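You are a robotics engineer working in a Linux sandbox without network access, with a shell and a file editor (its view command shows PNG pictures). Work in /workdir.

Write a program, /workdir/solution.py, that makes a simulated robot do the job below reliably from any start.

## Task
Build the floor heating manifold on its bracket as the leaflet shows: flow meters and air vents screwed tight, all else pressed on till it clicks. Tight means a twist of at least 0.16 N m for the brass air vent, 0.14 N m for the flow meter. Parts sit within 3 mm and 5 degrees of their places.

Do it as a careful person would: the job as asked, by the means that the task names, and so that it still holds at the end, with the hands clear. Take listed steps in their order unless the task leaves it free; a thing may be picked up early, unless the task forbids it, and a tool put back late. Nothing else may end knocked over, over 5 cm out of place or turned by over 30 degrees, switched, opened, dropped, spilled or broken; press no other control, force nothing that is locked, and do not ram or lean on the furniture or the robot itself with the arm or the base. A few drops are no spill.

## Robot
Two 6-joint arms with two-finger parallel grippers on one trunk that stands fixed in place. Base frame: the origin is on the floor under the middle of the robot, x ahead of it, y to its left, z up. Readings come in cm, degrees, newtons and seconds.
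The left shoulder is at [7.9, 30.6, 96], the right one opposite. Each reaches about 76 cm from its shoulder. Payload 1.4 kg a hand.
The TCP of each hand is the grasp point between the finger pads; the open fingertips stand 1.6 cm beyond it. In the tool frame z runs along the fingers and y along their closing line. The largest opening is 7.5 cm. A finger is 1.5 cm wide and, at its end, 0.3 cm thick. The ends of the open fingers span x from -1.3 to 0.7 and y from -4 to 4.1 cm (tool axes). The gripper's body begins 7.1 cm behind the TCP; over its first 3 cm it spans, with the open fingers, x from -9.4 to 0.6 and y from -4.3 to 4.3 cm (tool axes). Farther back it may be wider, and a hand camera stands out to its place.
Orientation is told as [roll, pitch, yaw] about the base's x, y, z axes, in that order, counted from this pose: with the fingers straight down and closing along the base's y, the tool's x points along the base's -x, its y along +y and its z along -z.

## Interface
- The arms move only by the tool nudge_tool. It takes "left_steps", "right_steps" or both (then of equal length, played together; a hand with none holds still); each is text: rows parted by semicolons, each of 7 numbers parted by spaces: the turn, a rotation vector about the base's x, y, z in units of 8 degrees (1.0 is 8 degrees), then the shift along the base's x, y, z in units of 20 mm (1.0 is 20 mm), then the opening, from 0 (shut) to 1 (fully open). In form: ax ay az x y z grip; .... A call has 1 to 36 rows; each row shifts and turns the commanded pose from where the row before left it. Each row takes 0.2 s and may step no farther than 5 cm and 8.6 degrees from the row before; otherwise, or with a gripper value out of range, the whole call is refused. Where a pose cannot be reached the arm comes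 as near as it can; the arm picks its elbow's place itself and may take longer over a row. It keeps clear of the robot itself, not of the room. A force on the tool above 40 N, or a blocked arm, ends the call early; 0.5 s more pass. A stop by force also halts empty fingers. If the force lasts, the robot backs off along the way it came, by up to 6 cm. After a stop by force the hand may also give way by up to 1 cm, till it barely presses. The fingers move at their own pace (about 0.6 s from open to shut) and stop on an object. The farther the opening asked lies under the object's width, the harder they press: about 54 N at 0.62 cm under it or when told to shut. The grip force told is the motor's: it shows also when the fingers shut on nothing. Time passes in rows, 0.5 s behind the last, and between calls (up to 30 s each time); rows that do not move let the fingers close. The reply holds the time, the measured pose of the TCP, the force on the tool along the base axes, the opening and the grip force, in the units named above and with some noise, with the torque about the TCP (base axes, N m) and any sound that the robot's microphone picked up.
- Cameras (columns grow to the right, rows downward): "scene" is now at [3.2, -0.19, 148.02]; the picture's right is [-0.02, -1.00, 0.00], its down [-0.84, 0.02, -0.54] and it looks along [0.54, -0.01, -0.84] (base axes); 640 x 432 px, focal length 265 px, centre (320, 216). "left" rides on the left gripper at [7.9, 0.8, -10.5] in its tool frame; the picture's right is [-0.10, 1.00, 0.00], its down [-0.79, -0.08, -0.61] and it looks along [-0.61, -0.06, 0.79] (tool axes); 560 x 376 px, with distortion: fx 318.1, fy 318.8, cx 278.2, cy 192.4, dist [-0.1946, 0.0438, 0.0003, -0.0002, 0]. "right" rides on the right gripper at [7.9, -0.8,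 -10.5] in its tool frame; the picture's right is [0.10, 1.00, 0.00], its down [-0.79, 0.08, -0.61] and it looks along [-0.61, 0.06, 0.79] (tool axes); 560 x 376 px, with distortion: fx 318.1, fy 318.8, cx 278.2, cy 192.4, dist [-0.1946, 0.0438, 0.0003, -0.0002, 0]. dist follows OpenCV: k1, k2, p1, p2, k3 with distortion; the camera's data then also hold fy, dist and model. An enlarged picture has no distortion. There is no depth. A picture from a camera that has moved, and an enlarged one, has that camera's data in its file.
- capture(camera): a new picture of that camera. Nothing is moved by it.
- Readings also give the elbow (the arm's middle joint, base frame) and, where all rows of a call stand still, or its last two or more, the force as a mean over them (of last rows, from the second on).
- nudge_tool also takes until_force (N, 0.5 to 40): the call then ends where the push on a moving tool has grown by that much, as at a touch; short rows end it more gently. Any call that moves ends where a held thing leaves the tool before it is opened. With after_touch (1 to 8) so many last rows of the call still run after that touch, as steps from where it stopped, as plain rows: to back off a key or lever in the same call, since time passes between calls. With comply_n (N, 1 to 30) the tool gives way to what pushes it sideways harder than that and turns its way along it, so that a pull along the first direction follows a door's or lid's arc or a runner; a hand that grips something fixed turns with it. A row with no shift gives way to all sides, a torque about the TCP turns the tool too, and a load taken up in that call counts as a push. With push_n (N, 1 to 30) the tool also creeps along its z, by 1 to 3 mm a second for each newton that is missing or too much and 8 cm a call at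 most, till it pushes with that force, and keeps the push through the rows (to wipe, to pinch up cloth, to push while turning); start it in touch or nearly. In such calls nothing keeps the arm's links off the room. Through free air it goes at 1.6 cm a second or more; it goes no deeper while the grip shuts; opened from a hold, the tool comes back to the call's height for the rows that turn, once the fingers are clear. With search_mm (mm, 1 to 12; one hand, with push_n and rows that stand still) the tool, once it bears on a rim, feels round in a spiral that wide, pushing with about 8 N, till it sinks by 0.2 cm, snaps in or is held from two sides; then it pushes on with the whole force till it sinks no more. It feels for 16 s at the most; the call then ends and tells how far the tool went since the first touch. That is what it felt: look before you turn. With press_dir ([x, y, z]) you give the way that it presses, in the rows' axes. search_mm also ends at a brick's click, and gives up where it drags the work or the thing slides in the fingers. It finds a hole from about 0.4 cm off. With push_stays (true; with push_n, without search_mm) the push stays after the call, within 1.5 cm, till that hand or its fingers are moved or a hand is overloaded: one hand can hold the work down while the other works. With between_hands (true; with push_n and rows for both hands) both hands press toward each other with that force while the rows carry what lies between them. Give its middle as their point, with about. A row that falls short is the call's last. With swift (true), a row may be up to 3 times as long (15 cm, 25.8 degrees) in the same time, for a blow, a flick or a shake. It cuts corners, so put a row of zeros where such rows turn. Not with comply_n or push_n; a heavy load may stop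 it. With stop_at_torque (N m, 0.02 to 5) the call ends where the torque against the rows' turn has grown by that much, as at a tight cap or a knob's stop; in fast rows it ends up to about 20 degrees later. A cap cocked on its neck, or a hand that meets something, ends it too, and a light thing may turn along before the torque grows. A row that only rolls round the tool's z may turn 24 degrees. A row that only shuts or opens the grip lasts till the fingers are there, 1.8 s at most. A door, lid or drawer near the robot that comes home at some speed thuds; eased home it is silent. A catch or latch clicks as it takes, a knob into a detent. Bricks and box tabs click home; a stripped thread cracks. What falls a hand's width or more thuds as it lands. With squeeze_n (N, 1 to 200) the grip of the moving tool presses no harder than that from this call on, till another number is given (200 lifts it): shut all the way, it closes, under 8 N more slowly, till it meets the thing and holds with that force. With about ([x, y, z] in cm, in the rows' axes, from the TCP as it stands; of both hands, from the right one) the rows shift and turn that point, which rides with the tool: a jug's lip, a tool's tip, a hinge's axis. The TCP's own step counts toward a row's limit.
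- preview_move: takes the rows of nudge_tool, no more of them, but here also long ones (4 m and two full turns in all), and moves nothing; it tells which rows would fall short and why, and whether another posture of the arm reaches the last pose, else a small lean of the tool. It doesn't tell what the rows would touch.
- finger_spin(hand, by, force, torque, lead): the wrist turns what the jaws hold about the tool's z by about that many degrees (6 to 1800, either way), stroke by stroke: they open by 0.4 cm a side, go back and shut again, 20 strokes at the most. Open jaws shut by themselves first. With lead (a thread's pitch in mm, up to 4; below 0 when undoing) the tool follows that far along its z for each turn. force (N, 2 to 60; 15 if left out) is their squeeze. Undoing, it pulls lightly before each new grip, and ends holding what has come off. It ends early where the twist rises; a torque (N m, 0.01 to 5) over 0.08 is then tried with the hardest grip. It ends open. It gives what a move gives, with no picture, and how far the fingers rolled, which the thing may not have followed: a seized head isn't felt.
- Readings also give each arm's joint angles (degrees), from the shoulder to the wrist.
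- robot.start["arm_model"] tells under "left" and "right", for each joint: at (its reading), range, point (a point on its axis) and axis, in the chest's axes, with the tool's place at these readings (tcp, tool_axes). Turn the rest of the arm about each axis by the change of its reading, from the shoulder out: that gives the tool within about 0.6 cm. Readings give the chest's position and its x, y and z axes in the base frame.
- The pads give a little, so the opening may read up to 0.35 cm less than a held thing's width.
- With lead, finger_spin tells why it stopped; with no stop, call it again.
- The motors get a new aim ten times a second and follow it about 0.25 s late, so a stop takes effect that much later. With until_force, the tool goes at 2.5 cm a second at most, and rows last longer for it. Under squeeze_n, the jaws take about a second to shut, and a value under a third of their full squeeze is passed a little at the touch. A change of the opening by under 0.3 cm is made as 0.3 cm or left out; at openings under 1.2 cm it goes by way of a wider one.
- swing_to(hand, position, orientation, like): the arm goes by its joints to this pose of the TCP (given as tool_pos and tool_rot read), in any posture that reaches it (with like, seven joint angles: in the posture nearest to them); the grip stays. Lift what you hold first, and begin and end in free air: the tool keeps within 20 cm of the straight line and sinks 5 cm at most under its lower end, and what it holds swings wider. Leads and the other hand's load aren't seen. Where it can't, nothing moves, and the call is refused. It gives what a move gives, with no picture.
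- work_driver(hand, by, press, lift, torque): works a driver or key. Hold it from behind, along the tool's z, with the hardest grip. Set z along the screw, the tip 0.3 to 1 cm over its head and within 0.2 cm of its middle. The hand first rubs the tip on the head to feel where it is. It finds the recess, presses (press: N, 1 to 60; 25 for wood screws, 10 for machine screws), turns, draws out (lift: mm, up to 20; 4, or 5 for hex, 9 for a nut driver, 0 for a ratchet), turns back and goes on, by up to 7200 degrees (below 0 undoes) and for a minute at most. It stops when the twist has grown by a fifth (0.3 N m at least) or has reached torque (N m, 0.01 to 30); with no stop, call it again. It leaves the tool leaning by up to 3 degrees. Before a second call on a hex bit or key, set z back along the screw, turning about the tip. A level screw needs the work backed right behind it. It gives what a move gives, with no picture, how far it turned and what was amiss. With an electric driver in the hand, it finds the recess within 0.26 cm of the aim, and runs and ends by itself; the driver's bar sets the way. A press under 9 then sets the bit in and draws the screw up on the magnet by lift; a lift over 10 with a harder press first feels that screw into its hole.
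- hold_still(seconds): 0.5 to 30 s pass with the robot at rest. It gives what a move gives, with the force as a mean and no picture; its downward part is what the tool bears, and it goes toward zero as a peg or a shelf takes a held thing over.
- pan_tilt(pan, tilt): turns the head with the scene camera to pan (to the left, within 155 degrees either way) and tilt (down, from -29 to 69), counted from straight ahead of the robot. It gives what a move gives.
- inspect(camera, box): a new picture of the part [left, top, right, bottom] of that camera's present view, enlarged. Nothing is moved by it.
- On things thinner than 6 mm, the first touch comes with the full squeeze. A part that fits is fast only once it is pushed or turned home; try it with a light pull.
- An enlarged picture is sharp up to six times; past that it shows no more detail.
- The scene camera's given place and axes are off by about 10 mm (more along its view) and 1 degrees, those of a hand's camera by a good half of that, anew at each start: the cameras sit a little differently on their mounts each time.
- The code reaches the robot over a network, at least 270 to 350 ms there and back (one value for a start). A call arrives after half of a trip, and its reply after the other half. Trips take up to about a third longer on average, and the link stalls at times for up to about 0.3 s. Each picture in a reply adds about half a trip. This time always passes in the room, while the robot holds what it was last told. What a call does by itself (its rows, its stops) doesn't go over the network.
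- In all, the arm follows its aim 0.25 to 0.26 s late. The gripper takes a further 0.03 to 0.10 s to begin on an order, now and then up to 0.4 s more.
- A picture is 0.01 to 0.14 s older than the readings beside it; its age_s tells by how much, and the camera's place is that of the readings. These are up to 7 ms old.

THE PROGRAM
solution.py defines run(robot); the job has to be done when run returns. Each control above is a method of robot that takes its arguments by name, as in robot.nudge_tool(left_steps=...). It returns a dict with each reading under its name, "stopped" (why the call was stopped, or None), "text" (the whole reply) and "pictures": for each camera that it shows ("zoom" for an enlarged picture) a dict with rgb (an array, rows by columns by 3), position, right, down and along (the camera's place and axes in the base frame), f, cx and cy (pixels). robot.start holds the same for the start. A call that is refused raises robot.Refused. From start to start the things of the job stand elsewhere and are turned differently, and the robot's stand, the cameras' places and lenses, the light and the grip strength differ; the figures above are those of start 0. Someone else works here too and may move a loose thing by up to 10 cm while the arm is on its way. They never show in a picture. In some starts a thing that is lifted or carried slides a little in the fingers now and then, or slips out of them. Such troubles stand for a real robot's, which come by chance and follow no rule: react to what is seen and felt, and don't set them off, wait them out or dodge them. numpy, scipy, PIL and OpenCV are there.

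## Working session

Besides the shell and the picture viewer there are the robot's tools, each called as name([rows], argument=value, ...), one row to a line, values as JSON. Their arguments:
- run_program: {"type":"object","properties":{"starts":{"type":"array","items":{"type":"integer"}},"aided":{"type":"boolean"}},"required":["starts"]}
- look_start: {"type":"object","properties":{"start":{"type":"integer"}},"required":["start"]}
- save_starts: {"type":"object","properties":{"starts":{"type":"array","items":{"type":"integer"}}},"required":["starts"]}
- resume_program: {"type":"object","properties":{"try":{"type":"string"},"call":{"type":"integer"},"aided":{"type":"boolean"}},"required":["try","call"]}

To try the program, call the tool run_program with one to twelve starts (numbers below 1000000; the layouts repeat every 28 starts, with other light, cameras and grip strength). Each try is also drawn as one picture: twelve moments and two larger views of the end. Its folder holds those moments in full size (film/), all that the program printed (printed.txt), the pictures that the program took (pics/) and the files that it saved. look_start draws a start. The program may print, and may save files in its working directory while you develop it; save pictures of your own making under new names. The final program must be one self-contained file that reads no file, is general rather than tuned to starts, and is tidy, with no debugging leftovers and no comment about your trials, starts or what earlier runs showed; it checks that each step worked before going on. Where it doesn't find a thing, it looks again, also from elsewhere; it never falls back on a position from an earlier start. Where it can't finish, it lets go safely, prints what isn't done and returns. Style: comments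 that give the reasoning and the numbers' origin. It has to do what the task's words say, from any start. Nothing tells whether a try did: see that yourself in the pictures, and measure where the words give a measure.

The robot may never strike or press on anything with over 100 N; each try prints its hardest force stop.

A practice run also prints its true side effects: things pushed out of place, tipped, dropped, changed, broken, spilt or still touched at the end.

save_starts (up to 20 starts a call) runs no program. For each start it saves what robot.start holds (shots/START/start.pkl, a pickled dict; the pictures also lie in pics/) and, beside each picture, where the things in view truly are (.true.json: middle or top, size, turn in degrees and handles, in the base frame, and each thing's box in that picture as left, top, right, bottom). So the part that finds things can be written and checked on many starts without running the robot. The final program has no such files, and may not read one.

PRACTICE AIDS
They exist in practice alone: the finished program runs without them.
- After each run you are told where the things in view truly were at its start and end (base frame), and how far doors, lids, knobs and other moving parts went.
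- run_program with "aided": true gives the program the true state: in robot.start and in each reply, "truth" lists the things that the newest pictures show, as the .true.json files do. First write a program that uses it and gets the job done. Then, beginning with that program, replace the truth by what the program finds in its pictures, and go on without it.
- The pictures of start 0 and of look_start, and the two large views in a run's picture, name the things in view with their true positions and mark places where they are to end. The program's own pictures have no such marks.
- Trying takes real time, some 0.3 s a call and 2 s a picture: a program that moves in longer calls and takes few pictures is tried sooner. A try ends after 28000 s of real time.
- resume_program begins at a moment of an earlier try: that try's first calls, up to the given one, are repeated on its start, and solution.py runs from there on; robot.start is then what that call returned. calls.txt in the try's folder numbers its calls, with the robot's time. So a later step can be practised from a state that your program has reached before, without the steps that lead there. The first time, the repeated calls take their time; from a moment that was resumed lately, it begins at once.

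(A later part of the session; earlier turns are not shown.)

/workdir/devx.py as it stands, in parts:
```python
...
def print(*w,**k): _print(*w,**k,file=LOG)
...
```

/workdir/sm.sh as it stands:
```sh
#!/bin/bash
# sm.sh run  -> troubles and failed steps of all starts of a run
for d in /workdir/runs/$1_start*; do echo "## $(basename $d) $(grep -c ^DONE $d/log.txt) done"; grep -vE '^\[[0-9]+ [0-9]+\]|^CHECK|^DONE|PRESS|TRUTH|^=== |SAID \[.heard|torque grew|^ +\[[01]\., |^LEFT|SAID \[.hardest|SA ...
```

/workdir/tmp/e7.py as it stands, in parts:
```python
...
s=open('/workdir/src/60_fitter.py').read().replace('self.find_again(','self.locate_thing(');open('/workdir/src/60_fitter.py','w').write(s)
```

run_program(starts=[100,101,112,113,114,115,116,117,118,119,120,121], aided=true)

```text
start 100: the program ran to its end; ended at 1924 s after 851 calls; force stops 0; side effects: none; picture: runs/058_start100/film.png
truly, at the start (base frame, cm): red flow bar middle [53.8, 36.1, 78.3], turned 10.0 degrees; blue return bar middle [55.1, 28.2, 78.3], turned 10.0 degrees; flow meter middle [66.5, -24.9, 78.6], turned -101.0 degrees; flow meter middle [65.4, -30.8, 78.6], turned -101.0 degrees; flow meter middle [64.3, -36.7, 78.6], turned -101.0 degrees; red locking collar middle [43.8, 7.3, 74.9], turned -94.0 degrees; red locking collar middle [44.2, -2.6, 74.9], turned -64.0 degrees; red locking collar middle [40.7, -9.8, 74.9], turned -65.0 degrees; brass air vent middle [60.6, -23.7, 78.3], turned -101.0 degrees; brass air vent middle [58.4, -35.5, 78.3], turned -101.0 degrees; white valve head middle [42.4, -20.2, 76.7], turned -108.0 degrees; white valve head middle [41.6, -29.8, 76.7], turned -70.0 degrees; white valve head middle [42.1, -36.0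, 76.7], turned -89.0 degrees; red thermometer middle [54.3, -22.5, 75.8], turned -101.0 degrees; blue thermometer middle [52.0, -34.3, 75.8], turned -101.0 degrees
truly, at the end (base frame, cm): red flow bar middle [62.5, -0.8, 84.3], turned -90.0 degrees; blue return bar middle [52.5, -0.8, 80.3], turned -90.0 degrees; flow meter middle [62.5, -7.0, 89.0], turned -64.0 degrees; flow meter middle [62.5, -1.5, 89.0], turned -88.0 degrees; flow meter middle [62.5, 4.0, 89.0], turned -88.0 degrees; red locking collar middle [62.5, 4.0, 87.9], turned -83.0 degrees; red locking collar middle [62.5, -7.0, 87.9], turned -57.0 degrees; red locking collar middle [62.5, -1.5, 87.9], turned -48.0 degrees; brass air vent middle [52.5, -13.3, 84.7], turned -100.0 degrees; brass air vent middle [62.5, -13.3, 88.7], turned -97.0 degrees; white valve head middle [52.5, 4.0, 84.8], turned -108.0 degrees; white valve head middle [52.5, -1.5, 84.9], turned 5.0 degrees; white valve head middle [52.4, -7.1, 84.9], turned -75.0 degrees; red thermometer middle [62.5, 10.3, 87.5], turned -93.0 degrees; blue thermometer middle [52.5, 10.3, 83.6], turned -116.0 degrees; bar rest middle [55.2, 32.3, 75.3], turned -80.0 degrees
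LEFT [] t 1923.8

start 101: the program ran to its end; ended at 2172 s after 959 calls; force stops 0; side effects: none; picture: runs/058_start101/film.png
truly, at the start (base frame, cm): red flow bar middle [53.0, 31.8, 78.3], turned 24.0 degrees; blue return bar middle [56.2, 24.5, 78.3], turned 24.0 degrees; flow meter middle [62.9, -21.2, 78.6], turned -75.0 degrees; flow meter middle [64.5, -27.0, 78.6], turned -75.0 degrees; flow meter middle [66.0, -32.8, 78.6], turned -75.0 degrees; red locking collar middle [44.3, 4.1, 74.9], turned -94.0 degrees; red locking collar middle [44.5, -3.1, 74.9], turned -111.0 degrees; red locking collar middle [42.5, -14.9, 74.9], turned -82.0 degrees; brass air vent middle [57.1, -22.8, 78.3], turned -75.0 degrees; brass air vent middle [60.3, -34.3, 78.3], turned -75.0 degrees; white valve head middle [41.1, -20.8, 76.7], turned -79.0 degrees; white valve head middle [42.1, -30.2, 76.7], turned -104.0 degrees; white valve head middle [40.9, -39.6, 76.7], turned -94.0 degrees; red thermometer middle [50.8, -24.5, 75.8], turned -75.0 degrees; blue thermometer middle [54.0, -36.1, 75.8], turned -75.0 degrees; drilled parts block middle [58.4, -28.6, 75.1], turned -75.0 degrees
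truly, at the end (base frame, cm): red flow bar middle [62.5, -0.8, 84.3], turned -90.0 degrees; blue return bar middle [52.5, -0.8, 80.3], turned -90.0 degrees; flow meter middle [62.5, 4.0, 89.0], turned -23.0 degrees; flow meter middle [62.5, -1.5, 89.0], turned -52.0 degrees; flow meter middle [62.5, -7.0, 89.0], turned -10.0 degrees; red locking collar middle [62.5, 4.0, 87.9], turned -80.0 degrees; red locking collar middle [62.5, -1.5, 87.9], turned -88.0 degrees; red locking collar middle [62.5, -7.0, 87.9], turned -31.0 degrees; brass air vent middle [62.5, -13.3, 88.7], turned -75.0 degrees; brass air vent middle [52.4, -13.3, 84.7], turned -61.0 degrees; white valve head middle [52.4, -7.0, 84.9], turned -28.0 degrees; white valve head middle [52.5, -1.5, 84.9], turned -30.0 degrees; white valve head middle [52.5, 4.0, 84.9], turned -43.0 degrees; red thermometer middle [62.5, 10.3, 87.5], turned -60.0 degrees; blue thermometer middle [52.6, 10.3, 83.5], turned -60.0 degrees; bar rest middle [55.3, 28.5, 75.3], turned -66.0 degrees
LEFT [] t 2171.8

start 112: the program ran to its end; ended at 1909 s after 837 calls; force stops 0; side effects: none; picture: runs/058_start112/film.png
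truly, at the start (base frame, cm): red flow bar middle [49.3, 28.2, 78.3], turned 23.0 degrees; blue return bar middle [52.4, 20.8, 78.3], turned 23.0 degrees; flow meter middle [68.7, -28.8, 78.6], turned -97.0 degrees; flow meter middle [68.0, -34.7, 78.6], turned -97.0 degrees; flow meter middle [67.2, -40.7, 78.6], turned -97.0 degrees; red locking collar middle [45.2, 4.8, 74.9], turned -81.0 degrees; red locking collar middle [41.5, -7.4, 74.9], turned -108.0 degrees; red locking collar middle [44.7, -14.5, 74.9], turned -66.0 degrees; brass air vent middle [62.7, -28.1, 78.3], turned -97.0 degrees; brass air vent middle [61.3, -40.0, 78.3], turned -97.0 degrees; white valve head middle [44.8, -20.9, 76.7], turned -63.0 degrees; white valve head middle [46.9, -34.9, 76.7], turned -100.0 degrees; white valve head middle [43.7, -44.6, 76.7], turned -88.0 degrees; red thermometer middle [56.2, -27.3, 75.8], turned -97.0 degrees; blue thermometer middle [54.8, -39.2, 75.8], turned -97.0 degrees; bar rest middle [51.5, 24.8, 75.3], turned -67.0 degrees
truly, at the end (base frame, cm): red flow bar middle [62.5, -5.8, 84.3], turned -90.0 degrees; blue return bar middle [52.5, -5.8, 80.3], turned -90.0 degrees; flow meter middle [62.5, -12.0, 89.0], turned -66.0 degrees; flow meter middle [62.5, -6.5, 89.0], turned -35.0 degrees; flow meter middle [62.5, -1.0, 89.0], turned -83.0 degrees; red locking collar middle [62.5, -12.0, 87.9], turned -90.0 degrees; red locking collar middle [62.5, -1.0, 87.9], turned -86.0 degrees; red locking collar middle [62.5, -6.5, 87.9], turned 2.0 degrees; brass air vent middle [52.5, -18.3, 84.7], turned -58.0 degrees; brass air vent middle [62.5, -18.3, 88.7], turned -89.0 degrees; white valve head middle [52.4, -1.0, 84.9], turned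 -63.0 degrees; white valve head middle [52.5, -12.0, 84.9], turned -101.0 degrees; white valve head middle [52.4, -6.5, 84.9], turned -89.0 degrees; red thermometer middle [62.5, 5.3, 87.5], turned -113.0 degrees; blue thermometer middle [52.5, 5.3, 83.5], turned -112.0 degrees; bar rest middle [51.5, 24.8, 75.3], turned -67.0 degrees
LEFT [] t 1909.1

start 113: the program ran to its end; ended at 1975 s after 856 calls; force stops 0; side effects: none; picture: runs/058_start113/film.png
truly, at the start (base frame, cm): red flow bar middle [53.3, 22.6, 78.3], turned 10.0 degrees; blue return bar middle [54.7, 14.7, 78.3], turned 10.0 degrees; flow meter middle [65.4, -30.2, 78.6], turned -86.0 degrees; flow meter middle [65.8, -36.1, 78.6], turned -86.0 degrees; flow meter middle [66.2, -42.1, 78.6], turned -86.0 degrees; red locking collar middle [40.6, 3.2, 74.9], turned -101.0 degrees; red locking collar middle [42.8, -4.1, 74.9], turned -114.0 degrees; red locking collar middle [42.6, -11.0, 74.9], turned -109.0 degrees; brass air vent middle [59.4, -30.6, 78.3], turned -86.0 degrees; white valve head middle [42.2, -22.3, 76.7], turned -60.0 degrees; white valve head middle [43.1, -33.1, 76.7], turned -110.0 degrees; white valve head middle [43.5, -40.4, 76.7], turned -86.0 degrees; red thermometer middle [52.9, -31.0, 75.8], turned -86.0 degrees; bar rest middle [54.7, 18.8, 75.3], turned -80.0 degrees; drilled parts block middle [59.6, -36.6, 75.1], turned -86.0 degrees
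truly, at the end (base frame, cm): red flow bar middle [62.5, -5.8, 84.3], turned -90.0 degrees; blue return bar middle [52.5, -5.8, 80.3], turned -90.0 degrees; flow meter middle [62.5, -1.0, 89.0], turned -80.0 degrees; flow meter middle [62.5, -6.5, 89.0], turned -36.0 degrees; flow meter middle [62.5, -12.0, 89.0], turned -16.0 degrees; red locking collar middle [62.5, -1.0, 87.9], turned -130.0 degrees; red locking collar middle [62.5, -12.0, 87.9], turned -108.0 degrees; red locking collar middle [62.5, -6.5, 87.9], turned -87.0 degrees; brass air vent middle [62.5, -18.3, 88.7], turned -79.0 degrees; brass air vent middle [52.5, -18.3, 84.7], turned -89.0 degrees; white valve head middle [52.5, -12.0, 84.9], turned -8.0 degrees; white valve head middle [52.5, -1.0, 84.8], turned -59.0 degrees; white valve head middle [52.5, -6.5, 84.9], turned -34.0 degrees; red thermometer middle [62.5, 5.3, 87.5], turned -79.0 degrees; blue thermometer middle [52.5, 5.3, 83.5], turned -50.0 degrees; drilled parts block middle [59.6, -36.5, 75.1], turned -86.0 degrees
LEFT [] t 1975.1

start 114: the program ran to its end; ended at 2017 s after 901 calls; force stops 0; side effects: none; picture: runs/058_start114/film.png
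truly, at the start (base frame, cm): red flow bar middle [48.6, 31.2, 78.3], turned -3.0 degrees; blue return bar middle [48.2, 23.2, 78.3], turned -3.0 degrees; flow meter middle [67.2, -21.6, 78.6], turned -91.0 degrees; flow meter middle [67.1, -27.6, 78.6], turned -91.0 degrees; flow meter middle [67.0, -33.6, 78.6], turned -91.0 degrees; red locking collar middle [42.3, 12.3, 74.9], turned -120.0 degrees; red locking collar middle [43.1, 4.8, 74.9], turned -106.0 degrees; red locking collar middle [42.4, -11.0, 74.9], turned -99.0 degrees; brass air vent middle [61.2, -21.5, 78.3], turned -91.0 degrees; brass air vent middle [61.0, -33.5, 78.3], turned -91.0 degrees; white valve head middle [45.7, -22.6, 76.7], turned -112.0 degrees; white valve head middle [45.4, -29.5, 76.7], turned -112.0 degrees; white valve head middle [42.9, -38.0, 76.7], turned -79.0 degrees; red thermometer middle [54.7, -21.4, 75.8], turned -91.0 degrees; blue thermometer middle [54.5, -33.4, 75.8], turned -91.0 degrees; bar rest middle [49.1, 27.2, 75.3], turned -93.0 degrees
truly, at the end (base frame, cm): red flow bar middle [62.5, -0.8, 84.3], turned -90.0 degrees; blue return bar middle [52.5, -0.8, 80.3], turned -90.0 degrees; flow meter middle [62.5, -7.0, 89.0], turned -63.0 degrees; flow meter middle [62.5, 4.0, 89.0], turned -30.0 degrees; flow meter middle [62.5, -1.5, 89.0], turned -70.0 degrees; red locking collar middle [62.5, 4.0, 87.9], turned -147.0 degrees; red locking collar middle [62.5, -7.0, 87.9], turned -137.0 degrees; red locking collar middle [62.5, -1.5, 87.9], turned -76.0 degrees; brass air vent middle [52.4, -13.3, 84.7], turned -106.0 degrees; brass air vent middle [62.5, -13.3, 88.7], turned -74.0 degrees; white valve head middle [52.5, 4.0, 84.9], turned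 -112.0 degrees; white valve head middle [52.5, -7.0, 84.8], turned -134.0 degrees; white valve head middle [52.5, -1.5, 84.8], turned -78.0 degrees; red thermometer middle [62.5, 10.3, 87.5], turned -91.0 degrees; blue thermometer middle [52.6, 10.3, 83.5], turned -97.0 degrees; bar rest middle [49.1, 27.2, 75.3], turned -93.0 degrees
LEFT [] t 2017.1

start 115: the program ran to its end; ended at 1919 s after 837 calls; force stops 0; side effects: none; picture: runs/058_start115/film.png
truly, at the start (base frame, cm): red flow bar middle [51.9, 24.3, 78.3], turned 2.0 degrees; blue return bar middle [52.2, 16.3, 78.3], turned 2.0 degrees; flow meter middle [59.1, -31.5, 78.6], turned -75.0 degrees; flow meter middle [60.7, -37.3, 78.6], turned -75.0 degrees; flow meter middle [62.2, -43.0, 78.6], turned -75.0 degrees; red locking collar middle [40.1, 1.6, 74.9], turned -99.0 degrees; red locking collar middle [40.2, -7.5, 74.9], turned -72.0 degrees; red locking collar middle [39.7, -15.8, 74.9], turned -67.0 degrees; brass air vent middle [53.3, -33.0, 78.3], turned -75.0 degrees; brass air vent middle [56.4, -44.6, 78.3], turned -75.0 degrees; white valve head middle [35.7, -22.1, 76.7], turned -92.0 degrees; white valve head middle [38.9, -29.1, 76.7], turned -70.0 degrees; white valve head middle [36.6, -39.1, 76.7], turned -72.0 degrees; red thermometer middle [47.0, -34.7, 75.8], turned -75.0 degrees; blue thermometer middle [50.2, -46.3, 75.8], turned -75.0 degrees; drilled parts block middle [54.6, -38.9, 75.1], turned -75.0 degrees
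truly, at the end (base frame, cm): red flow bar middle [57.5, -5.8, 84.3], turned -90.0 degrees; blue return bar middle [47.5, -5.8, 80.3], turned -90.0 degrees; flow meter middle [57.5, -1.0, 89.0], turned -47.0 degrees; flow meter middle [57.5, -6.5, 89.0], turned -16.0 degrees; flow meter middle [57.5, -12.0, 89.0], turned -14.0 degrees; red locking collar middle [57.5, -1.0, 87.9], turned -153.0 degrees; red locking collar middle [57.5, -12.0, 87.9], turned -81.0 degrees; red locking collar middle [57.5, -6.5, 87.9], turned -23.0 degrees; brass air vent middle [57.6, -18.3, 88.7], turned -60.0 degrees; brass air vent middle [47.5, -18.3, 84.7], turned -112.0 degrees; white valve head middle [47.5, -12.0, 84.8], turned -41.0 degrees; white valve head middle [47.5, -6.5, 84.8], turned -69.0 degrees; white valve head middle [47.5, -1.0, 84.8], turned -110.0 degrees; red thermometer middle [57.4, 5.3, 87.5], turned -75.0 degrees; blue thermometer middle [47.5, 5.3, 83.5], turned -97.0 degrees; drilled parts block middle [54.6, -38.9, 75.1], turned -75.0 degrees
LEFT [] t 1919.3

start 116: the program ran to its end; ended at 2037 s after 912 calls; force stops 0; side effects: none; picture: runs/058_start116/film.png
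truly, at the start (base frame, cm): red flow bar middle [48.6, 28.8, 78.3], turned 6.0 degrees; blue return bar middle [49.4, 20.8, 78.3], turned 6.0 degrees; flow meter middle [67.7, -27.3, 78.6], turned -90.0 degrees; flow meter middle [67.7, -33.3, 78.6], turned -90.0 degrees; flow meter middle [67.7, -39.3, 78.6], turned -90.0 degrees; red locking collar middle [42.6, 9.0, 74.9], turned -102.0 degrees; red locking collar middle [43.3, 0.9, 74.9], turned -68.0 degrees; red locking collar middle [43.5, -10.5, 74.9], turned -61.0 degrees; brass air vent middle [61.7, -27.3, 78.3], turned -90.0 degrees; brass air vent middle [61.7, -39.3, 78.3], turned -90.0 degrees; white valve head middle [45.4, -21.1, 76.7], turned -65.0 degrees; white valve head middle [42.7, -28.9, 76.7], turned -96.0 degrees; white valve head middle [46.1, -35.6, 76.7], turned -102.0 degrees; red thermometer middle [55.2, -27.2, 75.8], turned -90.0 degrees; bar rest middle [49.7, 24.9, 75.3], turned -84.0 degrees; drilled parts block middle [61.4, -33.3, 75.1], turned -90.0 degrees
truly, at the end (base frame, cm): red flow bar middle [62.5, -0.8, 84.3], turned -90.0 degrees; blue return bar middle [52.5, -0.8, 80.3], turned -90.0 degrees; flow meter middle [62.5, -7.0, 89.0], turned -59.0 degrees; flow meter middle [62.5, -1.5, 89.0], turned -41.0 degrees; flow meter middle [62.5, 4.0, 89.0], turned -83.0 degrees; red locking collar middle [62.5, 4.0, 87.9], turned -140.0 degrees; red locking collar middle [62.5, -1.5, 87.9], turned -77.0 degrees; red locking collar middle [62.5, -7.0, 87.9], turned -49.0 degrees; brass air vent middle [62.5, -13.3, 88.7], turned -84.0 degrees; brass air vent middle [52.5, -13.3, 84.7], turned -89.0 degrees; white valve head middle [52.4, -1.5, 84.9], turned -65.0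 degrees; white valve head middle [52.5, 4.0, 84.9], turned -98.0 degrees; white valve head middle [52.4, -7.0, 84.9], turned -102.0 degrees; red thermometer middle [62.5, 10.3, 87.5], turned -97.0 degrees; blue thermometer middle [52.5, 10.3, 83.5], turned -97.0 degrees; bar rest middle [49.7, 24.9, 75.3], turned -84.0 degrees
LEFT [] t 2036.8

start 117: the program ran to its end; ended at 2029 s after 858 calls; force stops 0; side effects: none; picture: runs/058_start117/film.png
truly, at the start (base frame, cm): red flow bar middle [54.1, 33.0, 78.3], turned -6.0 degrees; blue return bar middle [53.3, 25.0, 78.3], turned -6.0 degrees; flow meter middle [64.8, -25.0, 78.6], turned -81.0 degrees; flow meter middle [65.7, -31.0, 78.6], turned -81.0 degrees; flow meter middle [66.6, -36.9, 78.6], turned -81.0 degrees; red locking collar middle [39.6, 8.2, 74.9], turned -91.0 degrees; red locking collar middle [45.1, -14.2, 74.9], turned -80.0 degrees; red locking collar middle [43.9, -1.6, 74.9], turned -109.0 degrees; brass air vent middle [58.8, -25.9, 78.3], turned -81.0 degrees; brass air vent middle [60.6, -37.8, 78.3], turned -81.0 degrees; white valve head middle [44.4, -21.7, 76.7], turned -109.0 degrees; white valve head middle [42.2, -29.9, 76.7], turned -81.0 degrees; white valve head middle [40.8, -39.0, 76.7], turned -89.0 degrees; red thermometer middle [52.4, -26.9, 75.8], turned -81.0 degrees; blue thermometer middle [54.2, -38.8, 75.8], turned -81.0 degrees; bar rest middle [54.5, 28.9, 75.3], turned -96.0 degrees
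truly, at the end (base frame, cm): red flow bar middle [62.5, -0.8, 84.3], turned -90.0 degrees; blue return bar middle [52.5, -0.8, 80.3], turned -90.0 degrees; flow meter middle [62.5, -1.5, 89.0], turned -59.0 degrees; flow meter middle [62.5, 4.0, 89.0], turned -35.0 degrees; flow meter middle [62.5, -7.0, 89.0], turned -58.0 degrees; red locking collar middle [62.5, 4.0, 87.9], turned -78.0 degrees; red locking collar middle [62.5, -7.0, 87.9], turned -58.0 degrees; red locking collar middle [62.5, -1.5, 87.9], turned -96.0 degrees; brass air vent middle [62.5, -13.3, 88.7], turned -74.0 degrees; brass air vent middle [52.4, -13.3, 84.7], turned -80.0 degrees; white valve head middle [52.5, 4.0, 84.9], turned -110.0 degrees; white valve head middle [52.5, -7.0, 84.8], turned -82.0 degrees; white valve head middle [52.4, -1.5, 84.9], turned -89.0 degrees; red thermometer middle [62.5, 10.3, 87.5], turned -75.0 degrees; blue thermometer middle [52.6, 10.3, 83.5], turned -74.0 degrees; bar rest middle [54.5, 28.9, 75.3], turned -96.0 degrees
LEFT [] t 2028.7

start 118: the program ran to its end; ended at 1973 s after 886 calls; force stops 0; side effects: none; picture: runs/058_start118/film.png
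truly, at the start (base frame, cm): red flow bar middle [55.5, 31.1, 78.3], turned -5.0 degrees; blue return bar middle [54.8, 23.1, 78.3], turned -5.0 degrees; flow meter middle [68.9, -24.3, 78.6], turned -94.0 degrees; flow meter middle [68.5, -30.3, 78.6], turned -94.0 degrees; flow meter middle [68.0, -36.3, 78.6], turned -94.0 degrees; red locking collar middle [41.7, 4.5, 74.9], turned -114.0 degrees; red locking collar middle [45.9, -1.7, 74.9], turned -81.0 degrees; red locking collar middle [42.1, -12.8, 74.9], turned -69.0 degrees; brass air vent middle [62.9, -23.9, 78.3], turned -94.0 degrees; white valve head middle [41.3, -20.8, 76.7], turned -81.0 degrees; white valve head middle [48.1, -29.2, 76.7], turned -70.0 degrees; white valve head middle [41.3, -39.6, 76.7], turned -79.0 degrees; red thermometer middle [56.5, -23.4, 75.8], turned -94.0 degrees; blue thermometer middle [55.5, -35.3, 75.8], turned -94.0 degrees; bar rest middle [55.9, 27.1, 75.3], turned -95.0 degrees; drilled parts block middle [62.2, -29.8, 75.1], turned -94.0 degrees
truly, at the end (base frame, cm): red flow bar middle [62.5, -0.8, 84.3], turned -90.0 degrees; blue return bar middle [52.5, -0.8, 80.3], turned -90.0 degrees; flow meter middle [62.5, -7.0, 89.0], turned -52.0 degrees; flow meter middle [62.5, -1.5, 89.0], turned -29.0 degrees; flow meter middle [62.5, 4.0, 89.0], turned -73.0 degrees; red locking collar middle [62.5, 4.0, 87.9], turned -143.0 degrees; red locking collar middle [62.5, -7.0, 87.9], turned -74.0 degrees; red locking collar middle [62.5, -1.5, 87.9], turned -47.0 degrees; brass air vent middle [52.5, -13.3, 84.7], turned -56.0 degrees; brass air vent middle [62.5, -13.3, 88.7], turned -94.0 degrees; white valve head middle [52.4, -1.5, 84.9], turned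 -43.0 degrees; white valve head middle [52.4, -7.0, 84.8], turned -33.0 degrees; white valve head middle [52.5, 4.0, 84.9], turned -42.0 degrees; red thermometer middle [62.5, 10.3, 87.5], turned -116.0 degrees; blue thermometer middle [52.6, 10.3, 83.5], turned -87.0 degrees; bar rest middle [55.9, 27.1, 75.3], turned -95.0 degrees
LEFT [] t 1973.2

start 119: the program ran to its end; ended at 1966 s after 880 calls; force stops 0; side effects: none; picture: runs/058_start119/film.png
truly, at the start (base frame, cm): red flow bar middle [48.5, 21.2, 78.3], turned 4.0 degrees; blue return bar middle [49.0, 13.2, 78.3], turned 4.0 degrees; flow meter middle [66.2, -32.8, 78.6], turned -105.0 degrees; flow meter middle [64.6, -38.6, 78.6], turned -105.0 degrees; red locking collar middle [46.2, 1.0, 74.9], turned -59.0 degrees; red locking collar middle [45.6, -7.5, 74.9], turned -102.0 degrees; red locking collar middle [39.5, -3.9, 74.9], turned -86.0 degrees; brass air vent middle [60.4, -31.3, 78.3], turned -105.0 degrees; brass air vent middle [57.3, -42.9, 78.3], turned -105.0 degrees; white valve head middle [43.1, -20.9, 76.7], turned -116.0 degrees; white valve head middle [41.1, -33.7, 76.7], turned -73.0 degrees; white valve head middle [42.4, -40.9, 76.7], turned -87.0 degrees; red thermometer middle [54.1, -29.7, 75.8], turned -105.0 degrees; blue thermometer middle [51.0, -41.3, 75.8], turned -105.0 degrees; bar rest middle [49.5, 17.3, 75.3], turned -86.0 degrees; drilled parts block middle [58.6, -37.1, 75.1], turned -105.0 degrees
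truly, at the end (base frame, cm): red flow bar middle [62.5, -5.8, 84.3], turned -90.0 degrees; blue return bar middle [52.5, -5.8, 80.3], turned -90.0 degrees; flow meter middle [62.5, -12.0, 89.0], turned -66.0 degrees; flow meter middle [62.5, -1.0, 89.0], turned -28.0 degrees; flow meter middle [62.5, -6.5, 89.0], turned -60.0 degrees; red locking collar middle [62.5, -12.0, 87.9], turned -60.0 degrees; red locking collar middle [62.5, -6.5, 87.9], turned -86.0 degrees; red locking collar middle [62.5, -1.0, 87.9], turned -78.0 degrees; brass air vent middle [52.5, -18.3, 84.7], turned -54.0 degrees; brass air vent middle [62.5, -18.3, 88.7], turned -78.0 degrees; white valve head middle [52.5, -12.0, 84.9], turned -79.0 degrees; white valve head middle [52.5, -1.0, 84.8], turned -21.0 degrees; white valve head middle [52.4, -6.6, 84.9], turned 3.0 degrees; red thermometer middle [62.5, 5.3, 87.5], turned -113.0 degrees; blue thermometer middle [52.5, 5.3, 83.5], turned -119.0 degrees; bar rest middle [49.5, 17.3, 75.3], turned -86.0 degrees
LEFT [] t 1965.8

start 120: the program ran to its end; ended at 1966 s after 862 calls; force stops 0; side effects: none; picture: runs/058_start120/film.png
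truly, at the start (base frame, cm): red flow bar middle [49.7, 32.8, 78.3], turned 1.0 degrees; blue return bar middle [49.8, 24.8, 78.3], turned 1.0 degrees; flow meter middle [66.3, -24.1, 78.6], turned -96.0 degrees; flow meter middle [65.7, -30.1, 78.6], turned -96.0 degrees; flow meter middle [65.1, -36.1, 78.6], turned -96.0 degrees; red locking collar middle [40.2, 5.5, 74.9], turned -72.0 degrees; red locking collar middle [43.1, -0.6, 74.9], turned -80.0 degrees; red locking collar middle [41.8, -8.6, 74.9], turned -77.0 degrees; brass air vent middle [60.3, -23.5, 78.3], turned -96.0 degrees; brass air vent middle [59.2, -35.5, 78.3], turned -96.0 degrees; white valve head middle [45.3, -19.6, 76.7], turned -119.0 degrees; white valve head middle [42.7, -27.4, 76.7], turned -80.0 degrees; white valve head middle [41.6, -36.7, 76.7], turned -65.0 degrees; red thermometer middle [53.9, -22.9, 75.8], turned -96.0 degrees; blue thermometer middle [52.7, -34.9, 75.8], turned -96.0 degrees; bar rest middle [50.5, 28.8, 75.3], turned -89.0 degrees
truly, at the end (base frame, cm): red flow bar middle [62.5, -0.8, 84.3], turned -90.0 degrees; blue return bar middle [52.5, -0.8, 80.3], turned -90.0 degrees; flow meter middle [62.5, -7.0, 89.0], turned -59.0 degrees; flow meter middle [62.5, -1.5, 89.0], turned -30.0 degrees; flow meter middle [62.5, 4.0, 89.0], turned -89.0 degrees; red locking collar middle [62.5, 4.0, 87.9], turned -65.0 degrees; red locking collar middle [62.5, -7.0, 87.9], turned -75.0 degrees; red locking collar middle [62.5, -1.5, 87.9], turned -63.0 degrees; brass air vent middle [52.4, -13.3, 84.7], turned -141.0 degrees; brass air vent middle [62.5, -13.3, 88.7], turned -98.0 degrees; white valve head middle [52.4, -7.0, 84.8], turned -121.0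 degrees; white valve head middle [52.4, -1.5, 84.9], turned -81.0 degrees; white valve head middle [52.5, 4.0, 84.9], turned -65.0 degrees; red thermometer middle [62.5, 10.3, 87.5], turned -96.0 degrees; blue thermometer middle [52.6, 10.3, 83.5], turned -126.0 degrees; bar rest middle [50.5, 28.8, 75.3], turned -89.0 degrees
LEFT [] t 1965.8

start 121: the program ran to its end; ended at 1959 s after 857 calls; force stops 0; side effects: none; picture: runs/058_start121/film.png
truly, at the start (base frame, cm): red flow bar middle [55.0, 34.0, 78.3], turned -6.0 degrees; blue return bar middle [54.1, 26.0, 78.3], turned -6.0 degrees; flow meter middle [63.5, -22.8, 78.6], turned -78.0 degrees; flow meter middle [64.8, -28.6, 78.6], turned -78.0 degrees; flow meter middle [66.0, -34.5, 78.6], turned -78.0 degrees; red locking collar middle [42.8, 13.6, 74.9], turned -94.0 degrees; red locking collar middle [44.9, 5.9, 74.9], turned -113.0 degrees; red locking collar middle [46.0, -9.1, 74.9], turned -101.0 degrees; brass air vent middle [57.6, -24.0, 78.3], turned -78.0 degrees; brass air vent middle [60.1, -35.8, 78.3], turned -78.0 degrees; white valve head middle [41.2, -20.8, 76.7], turned -102.0 degrees; white valve head middle [44.3, -29.8, 76.7], turned -86.0 degrees; white valve head middle [41.0, -40.0, 76.7], turned -89.0 degrees; red thermometer middle [51.3, -25.4, 75.8], turned -78.0 degrees; blue thermometer middle [53.8, -37.1, 75.8], turned -78.0 degrees; bar rest middle [55.3, 29.9, 75.3], turned -96.0 degrees
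truly, at the end (base frame, cm): red flow bar middle [62.5, -0.8, 84.3], turned -90.0 degrees; blue return bar middle [52.5, -0.8, 80.3], turned -90.0 degrees; flow meter middle [62.5, -1.5, 89.0], turned -69.0 degrees; flow meter middle [62.5, 4.0, 89.0], turned -50.0 degrees; flow meter middle [62.5, -7.0, 89.0], turned -55.0 degrees; red locking collar middle [62.5, 4.0, 87.9], turned -132.0 degrees; red locking collar middle [62.5, -1.5, 87.9], turned -110.0 degrees; red locking collar middle [62.5, -7.0, 87.9], turned -86.0 degrees; brass air vent middle [62.5, -13.3, 88.7], turned -77.0 degrees; brass air vent middle [52.4, -13.3, 84.7], turned -88.0 degrees; white valve head middle [52.5, -1.5, 84.8], turned -50.0 degrees; white valve head middle [52.4, -7.0, 84.9], turned -49.0 degrees; white valve head middle [52.5, 4.0, 84.9], turned -37.0 degrees; red thermometer middle [62.5, 10.3, 87.5], turned -77.0 degrees; blue thermometer middle [52.6, 10.3, 83.5], turned -77.0 degrees; bar rest middle [55.3, 29.9, 75.3], turned -96.0 degrees
LEFT [] t 1958.6
```

```bash
cd /workdir; ./sm.sh 058 150 | head -60; grep -h ^DONE runs/058_*/log.txt | sed -E 's/^DONE [0-9]+ ([a-z ]+) [0-9]+ s.* t([0-9]+) z([0-9.]+)/\1 t\2 z\3/' | sort | uniq -c; cat > t87.py <<'E'
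import glob,re,sys,collections
for f in sorted(glob.glob(f'runs/{sys.argv[1]}_*/log.txt')):
    out=[]
    for sec in open(f).read().split('=== STEP')[1:]:
        t=re.findall(r'turned ([-\d.]+) (True|False)',sec)
        if t:
            tot=sum(float(a) for a,b in t[:-1]);out.append('%4.0f %s'%(tot,''.join('S' if b=='True' else '.' for a,b in t).lstrip('.')))
    print(f[5:18],' | '.join(out))
E
python t87.py 058
```

```text
## 058_start100 15 done
## 058_start101 15 done
   [258] SAID ["right hand out of reach, approached as far as the arm can: row 1 (row 1: the arm can't take that pose from this posture; short by 0.0 
   [289] SAID ["right hand out of reach, approached as far as the arm can: row 1 (row 1: the arm can't take that pose from this posture; short by 0.0 
   [361] SAID ["right hand out of reach, approached as far as the arm can: row 1 (row 1: the arm can't take that pose from this posture; short by 0.0 
   [370] SAID ["right hand out of reach, approached as far as the arm can: row 1 (row 1: the arm can't take that pose from this posture; short by 0.0 
## 058_start112 15 done
## 058_start113 15 done
## 058_start114 15 done
## 058_start115 15 done
## 058_start116 15 done
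## 058_start117 15 done
valve head, left boss: the valve head is not where it was
## 058_start118 15 done
## 058_start119 15 done
## 058_start120 15 done
## 058_start121 15 done
     12 air vent t0 z81.8
     12 air vent t0 z85.8
     12 blue bar t0 z76.7
      6 blue thermometer t1 z81.8
      1 blue thermometer t1 z81.9
      5 blue thermometer t2 z81.8
     36 collar t0 z87.0
     36 flow meter t0 z85.8
     12 red bar t0 z80.7
      5 red thermometer t0 z85.8
      7 red thermometer t1 z85.8
      5 valve head t0 z82.1
      2 valve head t0 z82.2
      7 valve head t1 z82.1
      3 valve head t1 z82.2
     17 valve head t2 z82.1
      1 valve head t3 z82.0
      1 valve head t3 z82.1
058_start100/ 1009 S.........SS. | 1017 SS. | 1025 S...SS. | 1086 SS. | 1068 SS.
058_start101/ 1034 S....S...S.SS. | 1043 SS..SSS.S..SS.SS. | 1031 SS. | 1022 SS. | 1009 SS.
058_start112/ 1039 SS. | 1017 SS. | 1022 SS. | 1045 SS. | 1013 SS.
058_start113/ 1031 SS. | 1026 SS. | 1024 SS. | 1043 SS. | 1000 SS.
058_start114/ 1025 SS...SS. | 1019 S............SS. | 1013 S.SS....SS. | 1071 SS. |  996 SS.
058_start115/ 1013 SS. | 1006 SS. | 1051 SS. | 1009 SS. | 1029 SS.
058_start116/ 1046 SS. | 1022 SS. | 1004 S...SS..SS.SS. | 1020 SS. | 1024 SS.
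058_start117/ 1027 SS. | 1028 SS. | 1013 SS. | 1053 SS. | 1021 SS.
058_start118/ 1038 SS. | 1027 SS. | 1020 S...SS. | 1056 SS. | 1017 SS.
058_start119/ 1007 SS. | 1018 S.....SS. | 1021 SS. | 1048 SS. | 1001 SS.
058_start120/ 1026 SS. | 1017 SS. | 1050 SS. | 1042 SS. | 1043 SS.
058_start121/ 1059 SS. | 1036 SS. | 1014 SS. | 1030 SS. | 1032 SS.
```

```bash
cd /workdir; python - <<'E'
import glob,re,numpy as np
F=[];R1=[];R2=[];first=[]
for f in sorted(glob.glob('runs/05[678]_*/log.txt')):
    for sec in open(f).read().split('=== STEP')[1:]:
        t=re.findall(r'turned ([-\d.]+) (True|False) (\S+|\[[^\]]*\])',sec)
        if len(t)>8 and 'DONE' in sec:
            a=np.array([float(x[0]) for x in t]);s=np.array([x[1]=='True' for x in t])
            F+=list(a[:-3][s[:-3]]);R1.append(a[-3]);R2.append(a[-2]);first.append(a[:-1].sum())
for n,v in(('false',F),('real1',R1),('real2',R2),('total',first)): print(n,len(v),np.percentile(v,[0,5,25,50,75,95,100]).round())
E
grep -B1 -A3 "\[258\] SAID" runs/058_start101/log.txt | cut -c1-330; grep -n "turned" runs/058_start101/log.txt | sed -n 1,50p | awk '{print $4,$5}' | tr '\n' ';'
```

```text
false 60 [ 2.  2.  9. 17. 36. 77. 94.]
real1 130 [  2.  11.  31.  51.  72.  98. 106.]
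real2 130 [ 1.  2.  2.  3.  3.  5. 38.]
total 130 [ 991. 1005. 1017. 1026. 1039. 1072. 1107.]
[257 604]   turned 4.18 True [0.0, -0.24, 0.05] 2.48
   [258] SAID ["right hand out of reach, approached as far as the arm can: row 1 (row 1: the arm can't take that pose from this posture; short by 0.0 cm and 6.0 degrees)"]
[258 0] state ('right_tool_pos', [63.45, -2.84, 86.75]) ('right_force', [-0.9, -1.3, 0.0]) ('right_mean force', [-2.21, -0.6, -0.39]) ('right_finger_force', 0.0) ('right_joint angles', [17.7, 64.7, 0.0, 43.0, 29.8, 52.8, -28.4])
[265 617]   width 2.48
   [266] SAID ['stopped in row 8 (right hand): the torque grew by the amount asked; the commanded pose is now the measured one']
72.08 True;96.85 False;97.01 False;97.02 False;97.1 False;94.11 True;96.84 False;97.42 False;97.1 False;32.25 True;97.01 False;56.99 True;2.35 True;34.17 False;82.72 False;83.1 False;83.44 False;82.9 False;4.18 True;6.77 True;81.95 False;82.24 False;6.46 True;9.2 True;76.81 True;82.33 False;1.72 True;82.15 False;82.5 False;70.24 True;9.79 True;82.5 False;26.25 True;5.59 True;34.15 False;89.59 False;89.33 False;89.29 False;89.72 False;89.02 False;89.87 False;89.52 False;89.54 False;89.69 False;89.28 False;89.75 False;43.96 True;2.46 True;34.38 False;104.88 False;
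```

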